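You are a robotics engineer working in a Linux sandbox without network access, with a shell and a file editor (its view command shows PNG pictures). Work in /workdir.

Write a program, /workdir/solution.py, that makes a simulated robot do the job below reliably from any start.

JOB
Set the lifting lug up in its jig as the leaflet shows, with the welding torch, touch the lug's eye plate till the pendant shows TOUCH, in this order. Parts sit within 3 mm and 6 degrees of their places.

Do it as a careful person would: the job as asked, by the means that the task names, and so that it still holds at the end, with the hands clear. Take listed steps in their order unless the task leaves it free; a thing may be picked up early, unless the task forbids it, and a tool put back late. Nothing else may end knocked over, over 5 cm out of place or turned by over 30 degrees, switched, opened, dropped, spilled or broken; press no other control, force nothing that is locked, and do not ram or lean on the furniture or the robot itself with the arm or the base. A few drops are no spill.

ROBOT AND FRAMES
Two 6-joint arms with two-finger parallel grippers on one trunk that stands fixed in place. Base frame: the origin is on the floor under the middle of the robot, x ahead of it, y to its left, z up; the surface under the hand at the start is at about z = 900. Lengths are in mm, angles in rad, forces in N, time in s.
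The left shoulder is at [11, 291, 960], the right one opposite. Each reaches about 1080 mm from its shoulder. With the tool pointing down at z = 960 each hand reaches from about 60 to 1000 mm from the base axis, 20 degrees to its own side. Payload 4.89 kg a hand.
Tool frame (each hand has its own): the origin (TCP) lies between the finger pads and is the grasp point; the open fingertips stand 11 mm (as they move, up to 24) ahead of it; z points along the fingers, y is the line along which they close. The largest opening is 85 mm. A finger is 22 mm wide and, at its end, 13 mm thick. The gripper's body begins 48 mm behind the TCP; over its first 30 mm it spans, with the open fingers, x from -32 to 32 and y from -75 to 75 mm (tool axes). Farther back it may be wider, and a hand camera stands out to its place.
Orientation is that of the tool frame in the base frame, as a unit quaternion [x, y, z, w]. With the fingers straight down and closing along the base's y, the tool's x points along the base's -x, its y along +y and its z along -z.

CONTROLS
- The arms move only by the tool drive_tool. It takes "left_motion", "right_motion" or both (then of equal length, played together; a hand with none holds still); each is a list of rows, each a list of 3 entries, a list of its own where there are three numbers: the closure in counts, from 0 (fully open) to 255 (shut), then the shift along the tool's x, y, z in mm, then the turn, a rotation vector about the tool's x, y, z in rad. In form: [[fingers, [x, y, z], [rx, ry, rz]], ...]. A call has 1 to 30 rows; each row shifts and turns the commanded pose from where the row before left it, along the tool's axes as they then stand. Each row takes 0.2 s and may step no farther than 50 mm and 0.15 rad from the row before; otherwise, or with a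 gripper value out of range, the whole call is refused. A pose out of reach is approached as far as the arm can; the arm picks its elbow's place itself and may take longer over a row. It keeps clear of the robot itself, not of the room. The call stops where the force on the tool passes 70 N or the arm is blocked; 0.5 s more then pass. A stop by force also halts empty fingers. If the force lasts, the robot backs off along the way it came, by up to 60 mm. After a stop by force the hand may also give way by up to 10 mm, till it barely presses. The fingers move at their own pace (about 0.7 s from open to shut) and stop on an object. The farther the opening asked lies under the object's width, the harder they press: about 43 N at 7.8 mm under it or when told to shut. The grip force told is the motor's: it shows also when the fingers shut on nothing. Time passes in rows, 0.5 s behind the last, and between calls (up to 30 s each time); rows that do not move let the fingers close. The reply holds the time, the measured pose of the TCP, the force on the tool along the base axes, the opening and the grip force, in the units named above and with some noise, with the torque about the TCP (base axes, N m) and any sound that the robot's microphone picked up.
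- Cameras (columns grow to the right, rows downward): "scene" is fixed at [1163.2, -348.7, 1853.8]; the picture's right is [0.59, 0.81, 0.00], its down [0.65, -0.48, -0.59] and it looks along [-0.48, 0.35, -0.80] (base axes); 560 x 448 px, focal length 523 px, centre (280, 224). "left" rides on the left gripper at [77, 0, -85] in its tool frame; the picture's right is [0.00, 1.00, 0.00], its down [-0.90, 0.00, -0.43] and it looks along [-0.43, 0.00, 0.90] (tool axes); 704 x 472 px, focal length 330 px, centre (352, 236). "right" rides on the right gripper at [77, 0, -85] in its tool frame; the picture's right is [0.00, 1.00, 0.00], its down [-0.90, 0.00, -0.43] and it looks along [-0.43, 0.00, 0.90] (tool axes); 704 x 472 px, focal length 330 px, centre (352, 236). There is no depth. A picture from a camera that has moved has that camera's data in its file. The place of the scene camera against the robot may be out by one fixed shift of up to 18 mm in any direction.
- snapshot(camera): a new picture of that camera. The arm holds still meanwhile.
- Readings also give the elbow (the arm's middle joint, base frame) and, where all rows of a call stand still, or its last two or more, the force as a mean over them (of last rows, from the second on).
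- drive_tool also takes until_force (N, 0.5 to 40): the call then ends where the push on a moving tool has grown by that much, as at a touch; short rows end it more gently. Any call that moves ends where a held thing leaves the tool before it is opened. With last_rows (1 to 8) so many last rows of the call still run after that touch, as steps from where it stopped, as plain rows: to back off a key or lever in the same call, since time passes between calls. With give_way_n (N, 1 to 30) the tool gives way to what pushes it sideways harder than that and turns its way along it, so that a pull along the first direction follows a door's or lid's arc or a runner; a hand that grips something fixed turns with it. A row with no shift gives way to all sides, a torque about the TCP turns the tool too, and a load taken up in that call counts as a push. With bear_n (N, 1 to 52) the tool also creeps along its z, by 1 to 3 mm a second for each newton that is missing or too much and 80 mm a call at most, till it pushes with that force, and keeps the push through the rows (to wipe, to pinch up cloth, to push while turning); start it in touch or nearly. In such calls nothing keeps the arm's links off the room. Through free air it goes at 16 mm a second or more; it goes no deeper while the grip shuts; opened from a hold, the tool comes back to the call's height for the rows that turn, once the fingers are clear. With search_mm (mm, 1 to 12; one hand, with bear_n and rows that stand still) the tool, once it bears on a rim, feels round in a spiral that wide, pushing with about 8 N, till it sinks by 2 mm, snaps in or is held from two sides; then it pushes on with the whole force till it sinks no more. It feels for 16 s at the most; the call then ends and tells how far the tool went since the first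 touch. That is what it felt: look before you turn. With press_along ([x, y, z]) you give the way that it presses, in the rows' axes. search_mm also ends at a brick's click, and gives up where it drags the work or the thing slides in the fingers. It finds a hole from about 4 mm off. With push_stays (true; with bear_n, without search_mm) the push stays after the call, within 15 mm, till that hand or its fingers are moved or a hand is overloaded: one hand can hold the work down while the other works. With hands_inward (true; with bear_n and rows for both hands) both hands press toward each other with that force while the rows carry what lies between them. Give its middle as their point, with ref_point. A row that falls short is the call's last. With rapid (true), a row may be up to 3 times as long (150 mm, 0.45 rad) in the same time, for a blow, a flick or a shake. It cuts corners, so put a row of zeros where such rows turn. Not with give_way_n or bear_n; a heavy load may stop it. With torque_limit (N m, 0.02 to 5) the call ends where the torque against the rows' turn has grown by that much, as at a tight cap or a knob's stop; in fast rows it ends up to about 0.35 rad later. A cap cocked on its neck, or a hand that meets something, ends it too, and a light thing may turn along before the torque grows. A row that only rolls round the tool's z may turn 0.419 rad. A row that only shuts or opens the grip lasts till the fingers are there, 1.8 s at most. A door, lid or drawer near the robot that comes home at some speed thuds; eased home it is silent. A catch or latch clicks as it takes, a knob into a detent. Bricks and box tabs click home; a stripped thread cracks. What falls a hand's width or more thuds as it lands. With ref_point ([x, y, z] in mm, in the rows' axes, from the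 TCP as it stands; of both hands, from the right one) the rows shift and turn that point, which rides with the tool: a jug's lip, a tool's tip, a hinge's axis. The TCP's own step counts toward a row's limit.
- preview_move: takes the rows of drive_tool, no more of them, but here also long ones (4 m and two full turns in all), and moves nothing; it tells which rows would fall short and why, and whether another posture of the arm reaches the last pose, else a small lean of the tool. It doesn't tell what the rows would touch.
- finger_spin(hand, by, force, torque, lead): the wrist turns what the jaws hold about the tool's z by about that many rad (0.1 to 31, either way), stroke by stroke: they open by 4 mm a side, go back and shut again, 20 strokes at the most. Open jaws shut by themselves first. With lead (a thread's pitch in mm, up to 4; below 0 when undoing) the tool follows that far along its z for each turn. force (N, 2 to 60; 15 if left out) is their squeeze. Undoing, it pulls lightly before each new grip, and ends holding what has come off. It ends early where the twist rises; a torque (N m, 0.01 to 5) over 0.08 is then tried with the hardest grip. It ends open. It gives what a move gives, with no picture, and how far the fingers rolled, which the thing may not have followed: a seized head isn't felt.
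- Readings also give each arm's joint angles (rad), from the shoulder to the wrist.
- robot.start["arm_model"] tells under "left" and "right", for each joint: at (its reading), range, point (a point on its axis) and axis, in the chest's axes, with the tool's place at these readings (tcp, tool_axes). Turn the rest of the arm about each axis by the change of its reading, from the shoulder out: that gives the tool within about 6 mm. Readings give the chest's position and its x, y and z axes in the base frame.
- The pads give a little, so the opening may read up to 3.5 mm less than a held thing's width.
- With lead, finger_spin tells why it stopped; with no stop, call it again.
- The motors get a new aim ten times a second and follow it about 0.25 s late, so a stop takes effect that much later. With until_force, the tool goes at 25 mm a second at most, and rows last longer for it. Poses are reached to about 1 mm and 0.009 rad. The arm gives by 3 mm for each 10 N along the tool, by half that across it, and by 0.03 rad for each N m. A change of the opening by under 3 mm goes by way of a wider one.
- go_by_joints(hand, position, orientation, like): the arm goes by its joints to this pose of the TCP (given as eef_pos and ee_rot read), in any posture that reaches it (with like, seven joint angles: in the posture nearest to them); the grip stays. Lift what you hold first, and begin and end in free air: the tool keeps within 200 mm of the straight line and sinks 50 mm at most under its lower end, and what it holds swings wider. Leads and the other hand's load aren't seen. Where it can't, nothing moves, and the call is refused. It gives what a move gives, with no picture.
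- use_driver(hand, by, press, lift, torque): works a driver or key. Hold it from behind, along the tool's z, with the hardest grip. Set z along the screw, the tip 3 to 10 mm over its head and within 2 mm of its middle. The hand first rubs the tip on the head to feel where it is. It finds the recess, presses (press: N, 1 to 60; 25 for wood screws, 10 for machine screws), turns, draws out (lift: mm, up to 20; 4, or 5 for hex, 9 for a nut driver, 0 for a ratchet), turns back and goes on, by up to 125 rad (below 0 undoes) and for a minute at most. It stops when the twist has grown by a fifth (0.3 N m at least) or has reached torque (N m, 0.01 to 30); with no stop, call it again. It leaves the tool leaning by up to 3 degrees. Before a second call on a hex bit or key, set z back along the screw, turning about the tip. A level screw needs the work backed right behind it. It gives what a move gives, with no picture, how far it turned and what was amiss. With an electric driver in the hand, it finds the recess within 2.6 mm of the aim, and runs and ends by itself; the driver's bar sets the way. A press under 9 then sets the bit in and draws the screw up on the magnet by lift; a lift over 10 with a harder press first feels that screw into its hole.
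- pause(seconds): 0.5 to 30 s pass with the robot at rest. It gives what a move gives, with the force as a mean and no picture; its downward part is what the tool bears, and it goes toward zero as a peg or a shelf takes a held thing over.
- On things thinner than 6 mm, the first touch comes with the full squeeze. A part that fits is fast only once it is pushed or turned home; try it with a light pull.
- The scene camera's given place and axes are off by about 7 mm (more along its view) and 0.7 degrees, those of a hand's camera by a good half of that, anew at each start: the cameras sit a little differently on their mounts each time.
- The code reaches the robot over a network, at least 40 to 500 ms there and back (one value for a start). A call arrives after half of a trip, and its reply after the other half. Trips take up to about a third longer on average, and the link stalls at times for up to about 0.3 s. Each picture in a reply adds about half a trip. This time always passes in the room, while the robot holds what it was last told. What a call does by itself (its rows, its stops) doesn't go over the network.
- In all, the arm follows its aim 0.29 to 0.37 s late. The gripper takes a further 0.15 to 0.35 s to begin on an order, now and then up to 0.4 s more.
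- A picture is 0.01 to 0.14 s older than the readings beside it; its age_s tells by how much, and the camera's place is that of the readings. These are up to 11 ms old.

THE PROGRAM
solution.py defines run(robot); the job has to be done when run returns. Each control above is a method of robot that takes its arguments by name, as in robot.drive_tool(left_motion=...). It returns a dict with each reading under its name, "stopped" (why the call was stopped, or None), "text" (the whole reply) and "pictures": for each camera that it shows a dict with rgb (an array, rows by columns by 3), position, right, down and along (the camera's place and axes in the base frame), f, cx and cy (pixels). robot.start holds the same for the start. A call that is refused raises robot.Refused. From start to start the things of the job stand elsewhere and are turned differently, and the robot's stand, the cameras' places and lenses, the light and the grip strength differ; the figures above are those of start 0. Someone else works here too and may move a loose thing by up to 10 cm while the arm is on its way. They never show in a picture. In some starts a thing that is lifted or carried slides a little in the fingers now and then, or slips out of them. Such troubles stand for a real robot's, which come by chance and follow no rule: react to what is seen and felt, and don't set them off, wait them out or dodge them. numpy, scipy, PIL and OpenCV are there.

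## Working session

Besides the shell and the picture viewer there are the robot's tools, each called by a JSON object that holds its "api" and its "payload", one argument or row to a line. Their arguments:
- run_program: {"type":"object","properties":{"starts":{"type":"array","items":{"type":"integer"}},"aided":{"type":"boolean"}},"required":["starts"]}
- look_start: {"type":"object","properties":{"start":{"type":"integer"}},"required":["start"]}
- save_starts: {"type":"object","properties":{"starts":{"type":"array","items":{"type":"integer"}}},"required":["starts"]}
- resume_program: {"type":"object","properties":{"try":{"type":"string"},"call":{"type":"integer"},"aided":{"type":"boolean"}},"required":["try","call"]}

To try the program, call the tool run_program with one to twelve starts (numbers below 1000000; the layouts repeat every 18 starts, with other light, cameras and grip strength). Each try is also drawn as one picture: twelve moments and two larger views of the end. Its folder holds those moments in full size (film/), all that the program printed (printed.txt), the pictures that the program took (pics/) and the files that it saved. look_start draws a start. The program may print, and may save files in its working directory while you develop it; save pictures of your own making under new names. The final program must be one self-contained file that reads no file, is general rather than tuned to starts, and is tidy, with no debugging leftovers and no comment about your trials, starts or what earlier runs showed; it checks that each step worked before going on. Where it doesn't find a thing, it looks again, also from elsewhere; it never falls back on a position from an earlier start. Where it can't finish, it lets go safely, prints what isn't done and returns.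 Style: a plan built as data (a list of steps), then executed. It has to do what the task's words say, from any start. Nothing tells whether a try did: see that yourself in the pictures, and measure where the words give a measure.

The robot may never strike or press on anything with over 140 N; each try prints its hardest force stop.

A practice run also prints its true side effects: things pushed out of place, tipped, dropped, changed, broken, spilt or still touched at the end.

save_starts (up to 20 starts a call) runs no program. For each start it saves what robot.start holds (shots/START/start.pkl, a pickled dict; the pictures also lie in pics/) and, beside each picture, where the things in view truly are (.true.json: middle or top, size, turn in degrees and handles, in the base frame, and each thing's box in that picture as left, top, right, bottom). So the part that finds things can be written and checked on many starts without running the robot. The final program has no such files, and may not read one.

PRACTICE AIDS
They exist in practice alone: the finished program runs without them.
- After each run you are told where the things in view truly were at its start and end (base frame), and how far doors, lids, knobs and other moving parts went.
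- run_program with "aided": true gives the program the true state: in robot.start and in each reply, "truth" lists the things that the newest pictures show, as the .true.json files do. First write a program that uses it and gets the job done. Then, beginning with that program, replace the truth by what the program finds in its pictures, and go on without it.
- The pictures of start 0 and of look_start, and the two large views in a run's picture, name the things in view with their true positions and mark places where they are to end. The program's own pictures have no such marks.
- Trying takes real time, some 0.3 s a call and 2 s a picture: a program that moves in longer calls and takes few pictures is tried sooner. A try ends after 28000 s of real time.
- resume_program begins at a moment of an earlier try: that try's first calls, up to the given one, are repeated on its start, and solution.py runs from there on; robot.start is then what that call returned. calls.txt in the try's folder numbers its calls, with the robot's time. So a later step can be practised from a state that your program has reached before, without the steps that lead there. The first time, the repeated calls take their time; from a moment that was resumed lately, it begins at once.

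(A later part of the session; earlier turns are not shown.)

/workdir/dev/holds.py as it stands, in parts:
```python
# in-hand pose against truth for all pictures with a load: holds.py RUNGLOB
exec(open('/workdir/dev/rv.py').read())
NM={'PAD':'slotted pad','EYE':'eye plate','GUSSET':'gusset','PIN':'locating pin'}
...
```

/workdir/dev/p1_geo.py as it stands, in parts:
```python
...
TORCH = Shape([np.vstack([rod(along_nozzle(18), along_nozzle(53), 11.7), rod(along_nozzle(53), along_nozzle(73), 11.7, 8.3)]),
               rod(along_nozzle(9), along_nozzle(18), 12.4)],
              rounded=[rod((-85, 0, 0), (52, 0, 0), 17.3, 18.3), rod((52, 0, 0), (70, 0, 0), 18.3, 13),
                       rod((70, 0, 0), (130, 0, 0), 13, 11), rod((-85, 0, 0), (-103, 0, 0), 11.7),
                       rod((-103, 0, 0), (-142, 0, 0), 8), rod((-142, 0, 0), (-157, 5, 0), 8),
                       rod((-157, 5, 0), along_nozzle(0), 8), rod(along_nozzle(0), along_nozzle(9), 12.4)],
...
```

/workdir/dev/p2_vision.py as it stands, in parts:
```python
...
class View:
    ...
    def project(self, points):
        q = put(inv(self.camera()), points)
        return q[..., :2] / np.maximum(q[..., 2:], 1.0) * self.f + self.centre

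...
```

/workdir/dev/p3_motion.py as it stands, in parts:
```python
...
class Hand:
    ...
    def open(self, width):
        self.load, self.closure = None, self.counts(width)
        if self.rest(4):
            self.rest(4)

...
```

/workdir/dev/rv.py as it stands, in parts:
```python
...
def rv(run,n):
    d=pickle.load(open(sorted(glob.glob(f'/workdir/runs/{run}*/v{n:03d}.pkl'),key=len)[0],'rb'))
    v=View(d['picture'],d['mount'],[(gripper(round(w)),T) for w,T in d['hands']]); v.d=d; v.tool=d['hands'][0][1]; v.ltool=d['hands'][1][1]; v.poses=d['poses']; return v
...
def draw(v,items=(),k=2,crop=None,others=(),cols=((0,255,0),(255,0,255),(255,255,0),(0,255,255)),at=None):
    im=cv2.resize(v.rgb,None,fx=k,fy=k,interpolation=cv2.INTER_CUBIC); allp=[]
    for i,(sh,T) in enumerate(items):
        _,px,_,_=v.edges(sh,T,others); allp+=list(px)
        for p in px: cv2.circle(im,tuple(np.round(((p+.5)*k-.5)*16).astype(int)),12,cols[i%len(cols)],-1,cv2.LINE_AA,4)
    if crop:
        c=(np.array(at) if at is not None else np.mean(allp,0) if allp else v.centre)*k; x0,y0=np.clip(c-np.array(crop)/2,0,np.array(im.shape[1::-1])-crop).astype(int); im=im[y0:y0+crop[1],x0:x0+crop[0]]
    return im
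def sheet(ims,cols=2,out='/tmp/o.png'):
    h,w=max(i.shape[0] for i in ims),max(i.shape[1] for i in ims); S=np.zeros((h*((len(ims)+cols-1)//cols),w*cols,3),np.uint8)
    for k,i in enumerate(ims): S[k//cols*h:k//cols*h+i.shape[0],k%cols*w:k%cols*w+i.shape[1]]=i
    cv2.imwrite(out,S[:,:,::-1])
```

{"api": "run_program", "payload": {
  "starts": [300,301,302,303,304,305,306,307,308,309,310,311]
}}

```text
start 300: the program ran to its end; ended at 665 s after 276 calls; force stops 0; side effects: none; picture: runs/035_start300/film.png
truly, at the start (base frame, mm): lug jig middle [528.0, 105.0, 946.0], turned 71.0 degrees; slotted pad middle [498.0, -111.0, 920.0], turned -105.0 degrees; eye plate middle [583.0, -205.0, 949.0], turned -90.0 degrees; gusset middle [583.0, -52.0, 929.0], turned 0.0 degrees; gusset middle [583.0, -112.0, 929.0], turned 0.0 degrees; locating pin middle [511.0, -215.0, 930.0], turned -90.0 degrees; welding torch middle [904.0, 188.0, 917.0], turned 118.0 degrees; parts board middle [535.0, -150.0, 915.0], turned -90.0 degrees; arc enable button middle [682.0, -224.0, 961.0], slid to -0.0 (shut 0.0, open 2.0); clear button middle [683.0, -259.0, 963.0], slid to -0.0 (shut 0.0, open 2.0); voltage trim knob middle [722.0, -214.0, 971.0], turned to -0.0 degrees (shut -90.0, open 90.0); leaflet middle [534.0, 455.0, 1033.0], turned -90.0 degrees; gas test button middle [685.0, -294.0, 961.0], slid to -0.0 (shut 0.0, open 2.0); pendant power switch middle [762.0, -214.0, 964.0], turned to 12.0 degrees (shut -12.0, open 12.0); control pendant middle [731.0, -275.0, 933.0], turned -88.0 degrees; jog direction switch middle [727.0, -331.0, 964.0], turned to -12.0 degrees (shut -12.0, open 12.0)
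truly, at the end (base frame, mm): lug jig middle [528.0, 105.0, 946.0], turned 71.0 degrees; slotted pad middle [537.0, 102.0, 920.0], turned 71.0 degrees; eye plate middle [537.0, 102.0, 955.0], turned -109.0 degrees; gusset middle [551.0, 97.0, 936.0], turned -19.0 degrees; gusset middle [522.0, 107.0, 936.0], turned 161.0 degrees; locating pin middle [514.0, 110.0, 972.0], turned 70.0 degrees; welding torch middle [901.0, 188.0, 917.0], turned 112.0 degrees; parts board middle [535.0, -150.0, 915.0], turned -90.0 degrees; clear button middle [683.0, -259.0, 963.0], slid to -0.0 (shut 0.0, open 2.0); arc enable button middle [682.0, -224.0, 961.0], slid to -0.0 (shut 0.0, open 2.0); gas test button middle [685.0, -294.0, 961.0], slid to -0.0 (shut 0.0, open 2.0); wire jog button middle [686.0, -329.0, 961.0], slid to -0.0 (shut 0.0, open 2.0); voltage trim knob middle [722.0, -214.0, 971.0], turned to -0.0 degrees (shut -90.0, open 90.0); leaflet middle [534.0, 455.0, 1033.0], turned -90.0 degrees; jog direction switch middle [727.0, -331.0, 964.0], turned to -12.0 degrees (shut -12.0, open 12.0)
truly, parts that move: arc enable button slides from 0 (shut) to 2 (open) mm: -0 at the start, -0 to -0 on the way, -0 at the end; clear button slides from 0 (shut) to 2 (open) mm: -0 at the start, -0 to -0 on the way, -0 at the end; voltage trim knob turns from -90 (shut) to 90 (open) degrees: -0 at the start, -0 to -0 on the way, -0 at the end; gas test button slides from 0 (shut) to 2 (open) mm: -0 at the start, -0 to -0 on the way, -0 at the end; pendant power switch turns from -12 (shut) to 12 (open) degrees: 12 at the start, 12 to 12 on the way, 12 at the end; jog direction switch turns from -12 (shut) to 12 (open) degrees: -12 at the start, -12 to -12 on the way, -12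 at the end; wire jog button slides from 0 (shut) to 2 (open) mm: -0 at the start, -0 to -0 on the way, -0 at the end; emergency stop button slides from 0 (shut) to 5 (open) mm: 0 at the start, 0 to 0 on the way, 0 at the end
calls 276 pics 67 real 1671 cpu 115

start 301: the program ran to its end; ended at 747 s after 281 calls; force stops 0; side effects: none; picture: runs/035_start301/film.png
truly, at the start (base frame, mm): lug jig middle [386.0, 113.0, 946.0], turned -179.0 degrees; slotted pad middle [540.0, 99.0, 904.0], turned 158.0 degrees; eye plate middle [483.0, -155.0, 949.0], turned -90.0 degrees; gusset middle [483.0, -2.0, 929.0], turned 0.0 degrees; gusset middle [483.0, -62.0, 929.0], turned 0.0 degrees; locating pin middle [411.0, -165.0, 930.0], turned -90.0 degrees; welding torch middle [804.0, 238.0, 917.0], turned 118.0 degrees; arc enable button middle [582.0, -174.0, 961.0], slid to -0.0 (shut 0.0, open 2.0); clear button middle [583.0, -209.0, 963.0], slid to -0.0 (shut 0.0, open 2.0); gas test button middle [585.0, -244.0, 961.0], slid to -0.0 (shut 0.0, open 2.0); voltage trim knob middle [622.0, -164.0, 971.0], turned to -0.0 degrees (shut -90.0, open 90.0); wire jog button middle [586.0, -279.0, 961.0], slid to -0.0 (shut 0.0, open 2.0); parts board middle [435.0, -100.0, 915.0], turned -90.0 degrees; jog direction switch middle [627.0, -281.0, 964.0], turned to -12.0 degrees (shut -12.0, open 12.0); pendant power switch middle [662.0, -164.0, 964.0], turned to 12.0 degrees (shut -12.0, open 12.0); emergency stop button middle [662.0, -279.0, 979.0], slid to 0.0 (shut 0.0, open 5.0)
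truly, at the end (base frame, mm): lug jig middle [386.0, 113.0, 946.0], turned -179.0 degrees; slotted pad middle [386.0, 123.0, 920.0], turned -179.0 degrees; eye plate middle [386.0, 123.0, 955.0], turned 1.0 degrees; gusset middle [386.0, 138.0, 936.0], turned 91.0 degrees; locating pin middle [387.0, 98.0, 972.0], turned -179.0 degrees; welding torch middle [800.0, 235.0, 917.0], turned 108.0 degrees; gas test button middle [585.0, -244.0, 961.0], slid to -0.0 (shut 0.0, open 2.0); clear button middle [583.0, -209.0, 963.0], slid to -0.0 (shut 0.0, open 2.0); wire jog button middle [586.0, -279.0, 961.0], slid to -0.0 (shut 0.0, open 2.0); arc enable button middle [582.0, -174.0, 961.0], slid to -0.0 (shut 0.0, open 2.0); jog direction switch middle [627.0, -281.0, 964.0], turned to -12.0 degrees (shut -12.0, open 12.0); voltage trim knob middle [622.0, -164.0, 971.0], turned to -0.0 degrees (shut -90.0, open 90.0); parts board middle [435.0, -100.0, 915.0], turned -90.0 degrees; emergency stop button middle [662.0, -279.0, 979.0], slid to 0.0 (shut 0.0, open 5.0); leaflet middle [435.0, 505.0, 1033.0], turned -90.0 degrees; control pendant middle [631.0, -225.0, 933.0], turned -88.0 degrees
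truly, parts that move: arc enable button slides from 0 (shut) to 2 (open) mm: -0 at the start, -0 to -0 on the way, -0 at the end; clear button slides from 0 (shut) to 2 (open) mm: -0 at the start, -0 to -0 on the way, -0 at the end; gas test button slides from 0 (shut) to 2 (open) mm: -0 at the start, -0 to -0 on the way, -0 at the end; voltage trim knob turns from -90 (shut) to 90 (open) degrees: -0 at the start, -0 to -0 on the way, -0 at the end; wire jog button slides from 0 (shut) to 2 (open) mm: -0 at the start, -0 to -0 on the way, -0 at the end; jog direction switch turns from -12 (shut) to 12 (open) degrees: -12 at the start, -12 to -12 on the way, -12 at the end; pendant power switch turns from -12 (shut) to 12 (open) degrees: 12 at the start, 12 to 12 on the way, 12 at the end; emergency stop button slides from 0 (shut) to 5 (open) mm: 0 at the start, 0 to 0 on the way, 0 at the end
calls 281 pics 72 real 1840 cpu 130

start 302: the simulator could not run this start; take another

start 303: the program ran to its end; ended at 1840 s after 647 calls; force stops 0; side effects: none; picture: runs/035_start303/film.png
truly, at the start (base frame, mm): lug jig middle [437.0, 101.0, 946.0], turned 177.0 degrees; slotted pad middle [427.0, -94.0, 920.0], turned -89.0 degrees; eye plate middle [483.0, -205.0, 949.0], turned -90.0 degrees; gusset middle [483.0, -52.0, 929.0], turned 0.0 degrees; gusset middle [483.0, -112.0, 929.0], turned 0.0 degrees; locating pin middle [411.0, -214.0, 930.0], turned -90.0 degrees; welding torch middle [804.0, 188.0, 917.0], turned 118.0 degrees; upright steel tab middle [632.0, 245.0, 929.0], turned -90.0 degrees; steel base plate middle [590.0, 253.0, 905.0], turned -90.0 degrees; arc enable button middle [582.0, -224.0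, 961.0], slid to -0.0 (shut 0.0, open 2.0); red welding magnet middle [680.0, 282.0, 943.0], turned 0.0 degrees; clear button middle [583.0, -259.0, 963.0], slid to -0.0 (shut 0.0, open 2.0); voltage trim knob middle [622.0, -214.0, 971.0], turned to -0.0 degrees (shut -90.0, open 90.0); parts board middle [435.0, -150.0, 915.0], turned -90.0 degrees; gas test button middle [585.0, -294.0, 961.0], slid to -0.0 (shut 0.0, open 2.0); short stop pin middle [579.0, 370.0, 910.0], turned -90.0 degrees
truly, at the end (base frame, mm): lug jig middle [437.0, 101.0, 946.0], turned 177.0 degrees; slotted pad middle [438.0, 111.0, 920.0], turned 177.0 degrees; eye plate middle [438.0, 111.0, 955.0], turned 177.0 degrees; gusset middle [439.0, 126.0, 936.0], turned 87.0 degrees; gusset middle [437.0, 96.0, 936.0], turned -93.0 degrees; locating pin middle [437.0, 86.0, 972.0], turned 176.0 degrees; welding torch middle [804.0, 192.0, 917.0], turned 114.0 degrees; clear button middle [583.0, -259.0, 963.0], slid to -0.0 (shut 0.0, open 2.0); arc enable button middle [582.0, -224.0, 961.0], slid to -0.0 (shut 0.0, open 2.0); gas test button middle [585.0, -294.0, 961.0], slid to -0.0 (shut 0.0, open 2.0); wire jog button middle [586.0, -329.0, 961.0], slid to -0.0 (shut 0.0, open 2.0); voltage trim knob middle [622.0, -214.0, 971.0], turned to -0.0 degrees (shut -90.0, open 90.0); parts board middle [435.0, -148.0, 915.0], turned -90.0 degrees; jog direction switch middle [627.0, -330.0, 964.0], turned to -12.0 degrees (shut -12.0, open 12.0); emergency stop button middle [662.0, -329.0, 979.0], slid to 0.0 (shut 0.0, open 5.0); control pendant middle [631.0, -275.0, 933.0], turned -88.0 degrees
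truly, parts that move: arc enable button slides from 0 (shut) to 2 (open) mm: -0 at the start, -0 to -0 on the way, -0 at the end; clear button slides from 0 (shut) to 2 (open) mm: -0 at the start, -0 to -0 on the way, -0 at the end; voltage trim knob turns from -90 (shut) to 90 (open) degrees: -0 at the start, -0 to -0 on the way, -0 at the end; gas test button slides from 0 (shut) to 2 (open) mm: -0 at the start, -0 to -0 on the way, -0 at the end; pendant power switch turns from -12 (shut) to 12 (open) degrees: 12 at the start, 12 to 12 on the way, 12 at the end; wire jog button slides from 0 (shut) to 2 (open) mm: -0 at the start, -0 to -0 on the way, -0 at the end; jog direction switch turns from -12 (shut) to 12 (open) degrees: -12 at the start, -12 to -12 on the way, -12 at the end; emergency stop button slides from 0 (shut) to 5 (open) mm: 0 at the start, 0 to 0 on the way, 0 at the end
trouble (stand a gusset between the eye plate and the post): the thing slipped out of the fingers
trouble (stand a gusset between the eye plate and the post): the right hand did not catch hold
trouble (stand a gusset between the eye plate and the post): the thing slipped out of the fingers
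trouble (push the pin through the eye plate and the post): the right arm did not get where it was sent
trouble (push the pin through the eye plate and the post): the right arm did not get where it was sent
trouble (push the pin through the eye plate and the post): the right arm did not get where it was sent
trouble (push the pin through the eye plate and the post): the right arm did not get where it was sent
trouble (push the pin through the eye plate and the post): the right arm did not get where it was sent
trouble (push the pin through the eye plate and the post): the right arm did not get where it was sent
trouble (push the pin through the eye plate and the post): the right arm did not get where it was sent
calls 647 pics 144 real 3315 cpu 273

start 304: the program ran to its end; ended at 2281 s after 809 calls; force stops 0; side effects: none; picture: runs/035_start304/film.png
truly, at the start (base frame, mm): lug jig middle [425.0, 4.0, 946.0], turned 88.0 degrees; slotted pad middle [352.0, -150.0, 918.0], turned -75.0 degrees; eye plate middle [483.0, -305.0, 949.0], turned -90.0 degrees; gusset middle [483.0, -152.0, 929.0], turned 0.0 degrees; gusset middle [483.0, -212.0, 929.0], turned 0.0 degrees; locating pin middle [411.0, -315.0, 930.0], turned -90.0 degrees; welding torch middle [804.0, 88.0, 917.0], turned 118.0 degrees; clear button middle [583.0, -359.0, 963.0], slid to -0.0 (shut 0.0, open 2.0); voltage trim knob middle [622.0, -314.0, 971.0], turned to -0.0 degrees (shut -90.0, open 90.0); gas test button middle [585.0, -394.0, 961.0], slid to -0.0 (shut 0.0, open 2.0); arc enable button middle [582.0, -324.0, 961.0], slid to -0.0 (shut 0.0, open 2.0); emergency stop button middle [662.0, -429.0, 979.0], slid to 0.0 (shut 0.0, open 5.0);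 wire jog button middle [586.0, -429.0, 961.0], slid to -0.0 (shut 0.0, open 2.0); jog direction switch middle [627.0, -431.0, 964.0], turned to -12.0 degrees (shut -12.0, open 12.0); pendant power switch middle [662.0, -314.0, 964.0], turned to 12.0 degrees (shut -12.0, open 12.0); control pendant middle [631.0, -375.0, 933.0], turned -88.0 degrees
truly, at the end (base frame, mm): lug jig middle [425.0, 4.0, 946.0], turned 88.0 degrees; slotted pad middle [435.0, 4.0, 920.0], turned 88.0 degrees; eye plate middle [435.0, 4.0, 955.0], turned 88.0 degrees; gusset middle [450.0, 3.0, 936.0], turned -2.0 degrees; gusset middle [420.0, 4.0, 936.0], turned 178.0 degrees; locating pin middle [410.0, 4.0, 972.0], turned 88.0 degrees; welding torch middle [814.0, 83.0, 929.0], turned 111.0 degrees; parts board middle [435.0, -250.0, 915.0], turned -90.0 degrees; arc enable button middle [582.0, -324.0, 961.0], slid to -0.0 (shut 0.0, open 2.0); clear button middle [583.0, -359.0, 963.0], slid to -0.0 (shut 0.0, open 2.0); voltage trim knob middle [622.0, -314.0, 971.0], turned to -0.0 degrees (shut -90.0, open 90.0); gas test button middle [585.0, -394.0, 961.0], slid to -0.0 (shut 0.0, open 2.0); wire jog button middle [586.0, -429.0, 961.0], slid to -0.0 (shut 0.0, open 2.0); pendant power switch middle [662.0, -314.0, 964.0], turned to 12.0 degrees (shut -12.0, open 12.0); control pendant middle [631.0, -375.0, 933.0], turned -88.0 degrees; jog direction switch middle [627.0, -431.0, 964.0], turned to -12.0 degrees (shut -12.0, open 12.0)
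truly, parts that move: clear button slides from 0 (shut) to 2 (open) mm: -0 at the start, -0 to -0 on the way, -0 at the end; voltage trim knob turns from -90 (shut) to 90 (open) degrees: -0 at the start, -0 to -0 on the way, -0 at the end; gas test button slides from 0 (shut) to 2 (open) mm: -0 at the start, -0 to -0 on the way, -0 at the end; arc enable button slides from 0 (shut) to 2 (open) mm: -0 at the start, -0 to -0 on the way, -0 at the end; emergency stop button slides from 0 (shut) to 5 (open) mm: 0 at the start, 0 to 0 on the way, 0 at the end; wire jog button slides from 0 (shut) to 2 (open) mm: -0 at the start, -0 to -0 on the way, -0 at the end; jog direction switch turns from -12 (shut) to 12 (open) degrees: -12 at the start, -12 to -12 on the way, -12 at the end; pendant power switch turns from -12 (shut) to 12 (open) degrees: 12 at the start, 12 to 12 on the way, 12 at the end
trouble (put the torch back): the torch was not found
trouble (put the torch back): the torch was not found
trouble (put the torch back): the torch was not found
trouble (put the torch back): the torch was not found
trouble (put the torch back): the torch was not found
trouble (put the torch back): the torch was not found
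trouble (put the torch back): the torch was not found
trouble (put the torch back): the torch was not found
trouble (put the torch back): the torch was not found
trouble (put the torch back): the torch was not found
trouble (put the torch back): the torch was not found
trouble (put the torch back): the torch was not found
not done: put the torch back; look the lug over and take the hands clear
calls 809 pics 313 real 3795 cpu 294

start 305: the program ran to its end; ended at 685 s after 284 calls; force stops 0; side effects: none; picture: runs/035_start305/film.png
truly, at the start (base frame, mm): lug jig middle [501.0, 117.0, 946.0], turned -105.0 degrees; slotted pad middle [457.0, -118.0, 918.0], turned -111.0 degrees; eye plate middle [583.0, -205.0, 949.0], turned -90.0 degrees; gusset middle [583.0, -52.0, 929.0], turned 0.0 degrees; gusset middle [583.0, -112.0, 929.0], turned 0.0 degrees; locating pin middle [511.0, -214.0, 930.0], turned -90.0 degrees; welding torch middle [904.0, 188.0, 917.0], turned 118.0 degrees; leaflet middle [535.0, 455.0, 1033.0], turned -90.0 degrees; parts board middle [535.0, -150.0, 915.0], turned -90.0 degrees; arc enable button middle [682.0, -224.0, 961.0], slid to -0.0 (shut 0.0, open 2.0)
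truly, at the end (base frame, mm): lug jig middle [501.0, 117.0, 946.0], turned -104.0 degrees; slotted pad middle [491.0, 119.0, 920.0], turned 76.0 degrees; eye plate middle [492.0, 119.0, 955.0], turned -104.0 degrees; gusset middle [477.0, 123.0, 936.0], turned 165.0 degrees; gusset middle [506.0, 115.0, 936.0], turned -14.0 degrees; locating pin middle [516.0, 113.0, 972.0], turned -104.0 degrees; welding torch middle [904.0, 192.0, 917.0], turned 114.0 degrees; parts board middle [535.0, -149.0, 915.0], turned -90.0 degrees; clear button middle [683.0, -259.0, 963.0], slid to -0.0 (shut 0.0, open 2.0); arc enable button middle [682.0, -224.0, 961.0], slid to -0.0 (shut 0.0, open 2.0); gas test button middle [685.0, -294.0, 961.0], slid to -0.0 (shut 0.0, open 2.0); wire jog button middle [686.0, -329.0, 961.0], slid to -0.0 (shut 0.0, open 2.0); voltage trim knob middle [722.0, -214.0, 971.0], turned to -0.0 degrees (shut -90.0, open 90.0); leaflet middle [535.0, 455.0, 1033.0], turned -90.0 degrees; jog direction switch middle [727.0, -330.0, 964.0], turned to -12.0 degrees (shut -12.0, open 12.0)
truly, parts that move: arc enable button slides from 0 (shut) to 2 (open) mm: -0 at the start, -0 to -0 on the way, -0 at the end; voltage trim knob turns from -90 (shut) to 90 (open) degrees: -0 at the start, -0 to -0 on the way, -0 at the end; clear button slides from 0 (shut) to 2 (open) mm: -0 at the start, -0 to -0 on the way, -0 at the end; gas test button slides from 0 (shut) to 2 (open) mm: -0 at the start, -0 to -0 on the way, -0 at the end; pendant power switch turns from -12 (shut) to 12 (open) degrees: 12 at the start, 12 to 12 on the way, 12 at the end; wire jog button slides from 0 (shut) to 2 (open) mm: -0 at the start, -0 to -0 on the way, -0 at the end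; jog direction switch turns from -12 (shut) to 12 (open) degrees: -12 at the start, -12 to -12 on the way, -12 at the end; emergency stop button slides from 0 (shut) to 5 (open) mm: 0 at the start, 0 to 0 on the way, 0 at the end
calls 284 pics 67 real 1744 cpu 121

start 306: the program ran to its end; ended at 725 s after 294 calls; force stops 0; side effects: none; picture: runs/035_start306/film.png
truly, at the start (base frame, mm): lug jig middle [435.0, 15.0, 946.0], turned -90.0 degrees; slotted pad middle [390.0, -227.0, 918.0], turned -76.0 degrees; eye plate middle [483.0, -305.0, 949.0], turned -90.0 degrees; gusset middle [483.0, -152.0, 929.0], turned 0.0 degrees; gusset middle [483.0, -212.0, 929.0], turned 0.0 degrees; locating pin middle [411.0, -315.0, 930.0], turned -90.0 degrees; welding torch middle [804.0, 88.0, 917.0], turned 118.0 degrees; arc enable button middle [582.0, -324.0, 961.0], slid to -0.0 (shut 0.0, open 2.0); clear button middle [583.0, -359.0, 963.0], slid to -0.0 (shut 0.0, open 2.0); voltage trim knob middle [622.0, -314.0, 971.0], turned to -0.0 degrees (shut -90.0, open 90.0); gas test button middle [585.0, -394.0, 961.0], slid to -0.0 (shut 0.0, open 2.0); wire jog button middle [586.0, -429.0, 961.0], slid to -0.0 (shut 0.0, open 2.0); pendant power switch middle [662.0, -314.0, 964.0], turned to 12.0 degrees (shut -12.0, open 12.0); jog direction switch middle [627.0, -431.0, 964.0], turned to -12.0 degrees (shut -12.0, open 12.0); emergency stop button middle [662.0, -429.0, 979.0], slid to 0.0 (shut 0.0, open 5.0); control pendant middle [631.0, -375.0, 933.0], turned -88.0 degrees
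truly, at the end (base frame, mm): lug jig middle [435.0, 15.0, 946.0], turned -90.0 degrees; slotted pad middle [425.0, 15.0, 920.0], turned -90.0 degrees; eye plate middle [425.0, 15.0, 955.0], turned -90.0 degrees; gusset middle [410.0, 15.0, 936.0], turned -180.0 degrees; gusset middle [441.0, 15.0, 936.0], turned 0.0 degrees; locating pin middle [450.0, 15.0, 972.0], turned -90.0 degrees; welding torch middle [800.0, 86.0, 917.0], turned 108.0 degrees; parts board middle [435.0, -250.0, 915.0], turned -90.0 degrees; arc enable button middle [582.0, -324.0, 961.0], slid to -0.0 (shut 0.0, open 2.0); clear button middle [583.0, -359.0, 963.0], slid to -0.0 (shut 0.0, open 2.0); voltage trim knob middle [622.0, -314.0, 971.0], turned to -0.0 degrees (shut -90.0, open 90.0); gas test button middle [585.0, -394.0, 961.0], slid to -0.0 (shut 0.0, open 2.0); wire jog button middle [586.0, -429.0, 961.0], slid to -0.0 (shut 0.0, open 2.0); pendant power switch middle [662.0, -314.0, 964.0], turned to 12.0 degrees (shut -12.0, open 12.0); control pendant middle [631.0, -375.0, 933.0], turned -88.0 degrees; jog direction switch middle [627.0, -431.0, 964.0], turned to -12.0 degrees (shut -12.0, open 12.0)
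truly, parts that move: arc enable button slides from 0 (shut) to 2 (open) mm: -0 at the start, -0 to -0 on the way, -0 at the end; clear button slides from 0 (shut) to 2 (open) mm: -0 at the start, -0 to -0 on the way, -0 at the end; voltage trim knob turns from -90 (shut) to 90 (open) degrees: -0 at the start, -0 to -0 on the way, -0 at the end; gas test button slides from 0 (shut) to 2 (open) mm: -0 at the start, -0 to -0 on the way, -0 at the end; wire jog button slides from 0 (shut) to 2 (open) mm: -0 at the start, -0 to -0 on the way, -0 at the end; pendant power switch turns from -12 (shut) to 12 (open) degrees: 12 at the start, 12 to 12 on the way, 12 at the end; jog direction switch turns from -12 (shut) to 12 (open) degrees: -12 at the start, -12 to -12 on the way, -12 at the end; emergency stop button slides from 0 (shut) to 5 (open) mm: 0 at the start, 0 to 0 on the way, 0 at the end
calls 294 pics 73 real 1785 cpu 126

start 307: the simulator could not run this start; take another

start 308: the program ran to its end; ended at 666 s after 271 calls; force stops 0; side effects: none; picture: runs/035_start308/film.png
truly, at the start (base frame, mm): lug jig middle [585.0, 15.0, 946.0], turned -90.0 degrees; slotted pad middle [514.0, -153.0, 920.0], turned 179.0 degrees; eye plate middle [633.0, -305.0, 949.0], turned -90.0 degrees; gusset middle [633.0, -152.0, 929.0], turned 0.0 degrees; gusset middle [633.0, -212.0, 929.0], turned 0.0 degrees; locating pin middle [561.0, -314.0, 930.0], turned -90.0 degrees; welding torch middle [954.0, 88.0, 917.0], turned 118.0 degrees; parts board middle [585.0, -250.0, 915.0], turned -90.0 degrees; arc enable button middle [732.0, -324.0, 961.0], slid to -0.0 (shut 0.0, open 2.0); clear button middle [733.0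, -359.0, 963.0], slid to -0.0 (shut 0.0, open 2.0); leaflet middle [585.0, 355.0, 1033.0], turned -90.0 degrees; gas test button middle [735.0, -394.0, 961.0], slid to -0.0 (shut 0.0, open 2.0); voltage trim knob middle [772.0, -314.0, 971.0], turned to -0.0 degrees (shut -90.0, open 90.0); wire jog button middle [736.0, -429.0, 961.0], slid to -0.0 (shut 0.0, open 2.0); control pendant middle [781.0, -375.0, 933.0], turned -88.0 degrees; jog direction switch middle [777.0, -430.0, 964.0], turned to -12.0 degrees (shut -12.0, open 12.0)
truly, at the end (base frame, mm): lug jig middle [585.0, 15.0, 946.0], turned -90.0 degrees; slotted pad middle [575.0, 15.0, 920.0], turned -90.0 degrees; eye plate middle [575.0, 15.0, 955.0], turned 90.0 degrees; gusset middle [560.0, 15.0, 936.0], turned 180.0 degrees; gusset middle [590.0, 15.0, 936.0], turned 0.0 degrees; locating pin middle [600.0, 15.0, 972.0], turned -90.0 degrees; welding torch middle [951.0, 86.0, 917.0], turned 109.0 degrees; parts board middle [585.0, -250.0, 915.0], turned -90.0 degrees; arc enable button middle [732.0, -324.0, 961.0], slid to -0.0 (shut 0.0, open 2.0)
truly, parts that move: arc enable button slides from 0 (shut) to 2 (open) mm: -0 at the start, -0 to -0 on the way, -0 at the end; clear button slides from 0 (shut) to 2 (open) mm: -0 at the start, -0 to -0 on the way, -0 at the end; gas test button slides from 0 (shut) to 2 (open) mm: -0 at the start, -0 to -0 on the way, -0 at the end; voltage trim knob turns from -90 (shut) to 90 (open) degrees: -0 at the start, -0 to -0 on the way, -0 at the end; wire jog button slides from 0 (shut) to 2 (open) mm: -0 at the start, -0 to -0 on the way, -0 at the end; jog direction switch turns from -12 (shut) to 12 (open) degrees: -12 at the start, -12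 to -12 on the way, -12 at the end; pendant power switch turns from -12 (shut) to 12 (open) degrees: 12 at the start, 12 to 12 on the way, 12 at the end; emergency stop button slides from 0 (shut) to 5 (open) mm: 0 at the start, 0 to 0 on the way, 0 at the end
calls 271 pics 65 real 1678 cpu 113

start 309: the simulator could not run this start; take another

start 310: the program ran to its end; ended at 1535 s after 451 calls; force stops 0; side effects: none; picture: runs/035_start310/film.png
truly, at the start (base frame, mm): lug jig middle [485.0, 65.0, 946.0], turned -90.0 degrees; slotted pad middle [439.0, -164.0, 920.0], turned 48.0 degrees; eye plate middle [550.0, -262.0, 949.0], turned -86.0 degrees; gusset middle [540.0, -109.0, 929.0], turned 4.0 degrees; gusset middle [544.0, -169.0, 929.0], turned 4.0 degrees; locating pin middle [479.0, -276.0, 930.0], turned -86.0 degrees; welding torch middle [854.0, 138.0, 917.0], turned 118.0 degrees; clear button middle [633.0, -309.0, 963.0], slid to -0.0 (shut 0.0, open 2.0); arc enable button middle [632.0, -274.0, 961.0], slid to -0.0 (shut 0.0, open 2.0); gas test button middle [635.0, -344.0, 961.0], slid to -0.0 (shut 0.0, open 2.0); voltage trim knob middle [672.0, -264.0, 971.0], turned to -0.0 degrees (shut -90.0, open 90.0); wire jog button middle [636.0, -379.0, 961.0], slid to -0.0 (shut 0.0, open 2.0); parts board middle [499.0, -210.0, 915.0], turned -86.0 degrees; jog direction switch middle [677.0, -380.0, 964.0], turned to -12.0 degrees (shut -12.0, open 12.0); pendant power switch middle [712.0, -264.0, 964.0], turned to 12.0 degrees (shut -12.0, open 12.0); emergency stop button middle [712.0, -379.0, 979.0], slid to 0.0 (shut 0.0, open 5.0)
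truly, at the end (base frame, mm): lug jig middle [485.0, 65.0, 946.0], turned -90.0 degrees; slotted pad middle [475.0, 65.0, 920.0], turned -90.0 degrees; eye plate middle [475.0, 65.0, 955.0], turned -90.0 degrees; gusset middle [540.0, -109.0, 929.0], turned 4.0 degrees; gusset middle [510.0, 50.0, 923.0], turned -1.0 degrees; locating pin middle [479.0, -276.0, 930.0], turned -86.0 degrees; welding torch middle [854.0, 138.0, 917.0], turned 118.0 degrees; parts board middle [499.0, -210.0, 915.0], turned -86.0 degrees; arc enable button middle [632.0, -274.0, 961.0], slid to -0.0 (shut 0.0, open 2.0); clear button middle [633.0, -309.0, 963.0], slid to -0.0 (shut 0.0, open 2.0); gas test button middle [635.0, -344.0, 961.0], slid to -0.0 (shut 0.0, open 2.0); voltage trim knob middle [672.0, -264.0, 971.0], turned to -0.0 degrees (shut -90.0, open 90.0); wire jog button middle [636.0, -379.0, 961.0], slid to -0.0 (shut 0.0, open 2.0); jog direction switch middle [677.0, -380.0, 964.0], turned to -12.0 degrees (shut -12.0, open 12.0); pendant power switch middle [712.0, -264.0, 964.0], turned to 12.0 degrees (shut -12.0, open 12.0); control pendant middle [681.0, -325.0, 933.0], turned -88.0 degrees
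truly, parts that move: clear button slides from 0 (shut) to 2 (open) mm: -0 at the start, -0 to -0 on the way, -0 at the end; arc enable button slides from 0 (shut) to 2 (open) mm: -0 at the start, -0 to -0 on the way, -0 at the end; gas test button slides from 0 (shut) to 2 (open) mm: -0 at the start, -0 to -0 on the way, -0 at the end; voltage trim knob turns from -90 (shut) to 90 (open) degrees: -0 at the start, -0 to -0 on the way, -0 at the end; wire jog button slides from 0 (shut) to 2 (open) mm: -0 at the start, -0 to -0 on the way, -0 at the end; jog direction switch turns from -12 (shut) to 12 (open) degrees: -12 at the start, -12 to -12 on the way, -12 at the end; pendant power switch turns from -12 (shut) to 12 (open) degrees: 12 at the start, 12 to 12 on the way, 12 at the end; emergency stop button slides from 0 (shut) to 5 (open) mm: 0 at the start, 0 to 0 on the way, 0 at the end
trouble (stand a gusset between the eye plate and the post): the thing slipped out of the fingers
trouble (stand a gusset between the eye plate and the post): the inner gusset lies so that it cannot be taken
trouble (stand a gusset between the eye plate and the post): the inner gusset lies so that it cannot be taken
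trouble (stand a gusset between the eye plate and the post): the inner gusset lies so that it cannot be taken
trouble (stand a gusset between the eye plate and the post): something is in the way at the inner gusset
trouble (stand a gusset between the eye plate and the post): the inner gusset lies so that it cannot be taken
trouble (stand a gusset between the eye plate and the post): the inner gusset lies so that it cannot be taken
trouble (stand a gusset between the eye plate and the post): the inner gusset lies so that it cannot be taken
trouble (stand a gusset between the eye plate and the post): the inner gusset lies so that it cannot be taken
trouble (stand a gusset between the eye plate and the post): the inner gusset lies so that it cannot be taken
trouble (stand a gusset between the eye plate and the post): the inner gusset lies so that it cannot be taken
trouble (stand a gusset between the eye plate and the post): the inner gusset lies so that it cannot be taken
not done: stand a gusset between the eye plate and the post; stand a gusset on the other side; push the pin through the eye plate and the post; take the torch; touch the eye plate till the pendant shows TOUCH; put the torch back; look the lug over and take the hands clear
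calls 451 pics 166 real 2856 cpu 501

start 311: the program ran to its end; ended at 791 s after 265 calls; force stops 0; side effects: none; picture: runs/035_start311/film.png
truly, at the start (base frame, mm): lug jig middle [585.0, 65.0, 946.0], turned -90.0 degrees; slotted pad middle [523.0, -143.0, 920.0], turned 137.0 degrees; eye plate middle [633.0, -255.0, 949.0], turned -90.0 degrees; gusset middle [633.0, -102.0, 929.0], turned 0.0 degrees; gusset middle [633.0, -162.0, 929.0], turned 0.0 degrees; locating pin middle [561.0, -265.0, 930.0], turned -90.0 degrees; welding torch middle [954.0, 138.0, 917.0], turned 118.0 degrees; parts board middle [585.0, -200.0, 915.0], turned -90.0 degrees; leaflet middle [585.0, 405.0, 1033.0], turned -90.0 degrees; arc enable button middle [732.0, -274.0, 961.0], slid to -0.0 (shut 0.0, open 2.0); clear button middle [733.0, -309.0, 963.0], slid to -0.0 (shut 0.0, open 2.0); voltage trim knob middle [772.0, -264.0, 971.0], turned to -0.0 degrees (shut -90.0, open 90.0); steel base plate middle [741.0, 203.0, 905.0], turned -90.0 degrees
truly, at the end (base frame, mm): lug jig middle [585.0, 65.0, 946.0], turned -90.0 degrees; slotted pad middle [575.0, 65.0, 920.0], turned -90.0 degrees; eye plate middle [575.0, 65.0, 955.0], turned 90.0 degrees; gusset middle [560.0, 65.0, 936.0], turned -180.0 degrees; gusset middle [590.0, 65.0, 936.0], turned 0.0 degrees; locating pin middle [600.0, 65.0, 972.0], turned -90.0 degrees; welding torch middle [954.0, 141.0, 917.0], turned 113.0 degrees; parts board middle [585.0, -200.0, 915.0], turned -90.0 degrees; arc enable button middle [732.0, -274.0, 961.0], slid to -0.0 (shut 0.0, open 2.0); clear button middle [733.0, -309.0, 963.0], slid to -0.0 (shut 0.0, open 2.0)
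truly, parts that move: arc enable button slides from 0 (shut) to 2 (open) mm: -0 at the start, -0 to -0 on the way, -0 at the end; clear button slides from 0 (shut) to 2 (open) mm: -0 at the start, -0 to -0 on the way, -0 at the end; voltage trim knob turns from -90 (shut) to 90 (open) degrees: -0 at the start, -0 to -0 on the way, -0 at the end; gas test button slides from 0 (shut) to 2 (open) mm: -0 at the start, -0 to -0 on the way, -0 at the end; pendant power switch turns from -12 (shut) to 12 (open) degrees: 12 at the start, 12 to 12 on the way, 12 at the end; wire jog button slides from 0 (shut) to 2 (open) mm: -0 at the start, -0 to -0 on the way, -0 at the end; jog direction switch turns from -12 (shut) to 12 (open) degrees: -12 at the start, -12 to -12 on the way, -12 at the end; torch trigger turns from 0 (shut) to 9 (open) degrees: -0 at the start, -0 to -0 on the way, -0 at the end
calls 265 pics 65 real 1832 cpu 113
```

```bash
cd /workdir; d=runs/035_start304; n=$(grep -n "## torch back" $d/log.txt | head -1 | cut -d: -f1); tail -n +$n $d/log.txt | head -24 | cut -c1-190; echo; d=runs/035_start303; n=$(grep -n "## pin call" $d/log.txt | head -1 | cut -d: -f1); tail -n +$n $d/log.txt | grep -v "^ look\|  fit\|  find\|refine\|rummage" | head -30 | cut -c1-190; grep -h "pin gap" runs/035*/log.txt | sed 's/.*pin gap//' | tr '\n' ' '
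```

```text
## torch back call 259 t640.8 cpu106
 look 59 right call 263
 look 60 right call 265
 look 61 left call 266
  best TORCH v[59, 60, 61] 0.72 d[ 0.6  0.9 -4.  -0.7  1.1  0.1] -> [ 604.    48.7 1042.4] y31.6 t24.6
  measure_torch: left tip [ 366.7   -7.2 1084.3] hold [ 20.1  -0.1   8.4  -0.8 -13.3  -0.6] F[13.4  3.2 -9.4] M[ 3.2 -3.5  0.9]
 c270 t673.5 r [ 466.6  -22.6 1090.7] y-168.4 t35.3 F[-0.2 -1.  -0.2] w60.3 {'until_force': 6}  
  shut: w19.0 F[ 0.9  1.6 -0.1]
 c277 t701.2 r [791.3 -26.6 935.1] y-141.8 t30.4 F[ 2.3 -3.1  3.1] w18.8 {'until_force': 8}  
 look 62 right call 282
 look 63 right call 284
  fit TORCH v[62, 63] 0.32 d[ 2.6  1.8 -0.   2.9  0.3  0.2] -> [849.5 132.3 917.1] y73.3 t2.4
 look 64 right call 286
  find TORCH v[64] [0.67, 0.45, 0.41, 0.41, 0.37] [872.3 120.6 916.9] y65.6 t0.9 1.5s
 look 65 right call 288
 look 66 right call 290
  fit TORCH v[65, 66] 0.46 d[ 0.9  0.6  1.6 -5.6  1.2 -0. ] -> [872.1 121.6 918.5] y65.5 t6.6
 look 67 right call 292
  find TORCH v[67] [0.6, 0.42, 0.4, 0.39, 0.37] [872.1 123.  916.9] y66.6 t0.9 0.8s
 look 68 right call 294
 look 69 right call 296
  fit TORCH v[68, 69] 0.46 d[-1.4 -1.7  0.2 -2.1  0.6 -1. ] -> [873.1 121.1 917.1] y65.6 t3.0
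 look 70 right call 298
  find TORCH v[70] [0.62, 0.48, 0.44, 0.39, 0.38] [876.  121.5 916.9] y66.5 t1.1 1.1s

## pin call 323 t861.5 cpu178
  best PIN v[74, 75] 0.78 d[-0.1  0.1  0.1 -0.  -0.   0.1] -> [ 383.9 -212.2  929.5] y0.4 t0.0
  choose_pin_grasp: 83.0 [-13.    0.   16.3   0.   -0.    0. ] roll 30
  settle: [-0.1  0.3 -1.1 -0.2  0.1  0.1]
 c332 t887.7 r [ 371.2 -212.3  948. ] y-179.7 t0.3 F[-1.  -1.2 -0.7] w39.7 {'until_force': 5}  
  shut: w27.7 F[-1.  -2.1 -0.5]
## trouble (push the pin through the eye plate and the post): the right arm did not get where it was sent
## pin call 339 t905.7 cpu181
  stand_in_slot: False [ 384.3  187.1 1035.7] y-91.0 t0.6
  choose_spot: [635.6 -39.4 914.9] y-90.0 t4.4
 c341 t916.1 r [627.6 -26.1 932.5] y90.1 t30.2 F[ 0.  -0.2 -0.8] w27.3 {'until_force': 3} stopped in row 20 (right hand): the force on the tool changed by as much as was asked; the commanded
  examine: True [650.1 -37.1 914. ] y-93.4 t4.4 (25s)
  choose_pin_grasp: 83.0 [-13.    0.   16.3   0.   -0.    0. ] roll 30
 c356 t955.6 r [650.9 -25.1 935.6] y86.8 t4.5 F[ 0.  -0.6  0. ] w40.4 {'until_force': 5}  
  shut: w27.6 F[-0.7  0.3  0.6]
## trouble (push the pin through the eye plate and the post): the right arm did not get where it was sent
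## pin call 364 t975.9 cpu185
  stand_in_slot: False [ 390.5  195.5 1097.7] y-93.2 t0.7
  choose_spot: [635.6 -39.4 914.9] y-90.0 t4.4
 c366 t985.9 r [629.4 -27.7 932.3] y89.8 t30.1 F[ 0.  -0.5  0.6] w27.6 {'until_force': 3} stopped in row 18 (right hand): the force on the tool changed by as much as was asked; the commanded
  examine: True [647.9 -40.  913.9] y-93.3 t4.4 (25s)
  choose_pin_grasp: 83.0 [-13.    0.   16.3   0.   -0.    0. ] roll 30
 c381 t1026.8 r [648.6 -28.9 933.5] y86.6 t4.4 F[0.4 0.3 0.1] w40.5 {'until_force': 5}  
  shut: w27.2 F[0.6 0.1 0. ]
## trouble (push the pin through the eye plate and the post): the right arm did not get where it was sent
## pin call 389 t1046.8 cpu189
  stand_in_slot: False [ 391.4  193.1 1093.2] y-92.9 t0.6
  choose_spot: [635.6 -39.4 914.9] y-90.0 t4.4
 c391 t1056.7 r [628.5 -26.3 932.5] y90.1 t30.3 F[-0.2  1.2 -0.5] w27.2 {'until_force': 3} stopped in row 19 (right hand): the force on the tool changed by as much as was asked; the commande
  examine: True [655.3 -38.7 913.9] y-94.2 t4.4 (32s)
 0.6 (13s)  0.6 (38s)  0.3 (13s)  0.1 (44s)  0.3 (22s)  -0.0 (36s)  0.3 (37s)  0.7 (15s)  0.1 (12s)  0.2 (17s)  0.3 (21s)  0.0 (16s)  0.2 (11s)  0.2 (15s)  0.2 (19s)  0.3 (11s)  0.3 (15s)  0.2 (21s) 
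```

```bash
cd /workdir; cat > /tmp/t.py <<'E'
exec(open('/workdir/dev/rv.py').read())
import re
ims=[]
run='035_start310'
L=open(f'/workdir/runs/{run}/log.txt').read()
ns=eval(re.findall(r'refine: v(\[[^\]]*\])',L)[-1])
for n in ns[:3]:
    v=rv(run,n); ims.append(draw(v,[],k=2,crop=(440,380),at=v.project(np.array([510,50,923.]))))
run='035_start304'
L=open(f'/workdir/runs/{run}/log.txt').read(); L=L[L.index('## torch back'):]
ns=eval(re.findall(r'fit TORCH v(\[[^\]]*\])',L)[0])
for n in [*ns,ns[-1]+1]:
    v=rv(run,n); ims.append(cv2.resize(v.rgb,(440,295),interpolation=cv2.INTER_AREA))
sheet(ims,3)
E
OMP_NUM_THREADS=1 python3 /tmp/t.py
```

```text
(no output)
```

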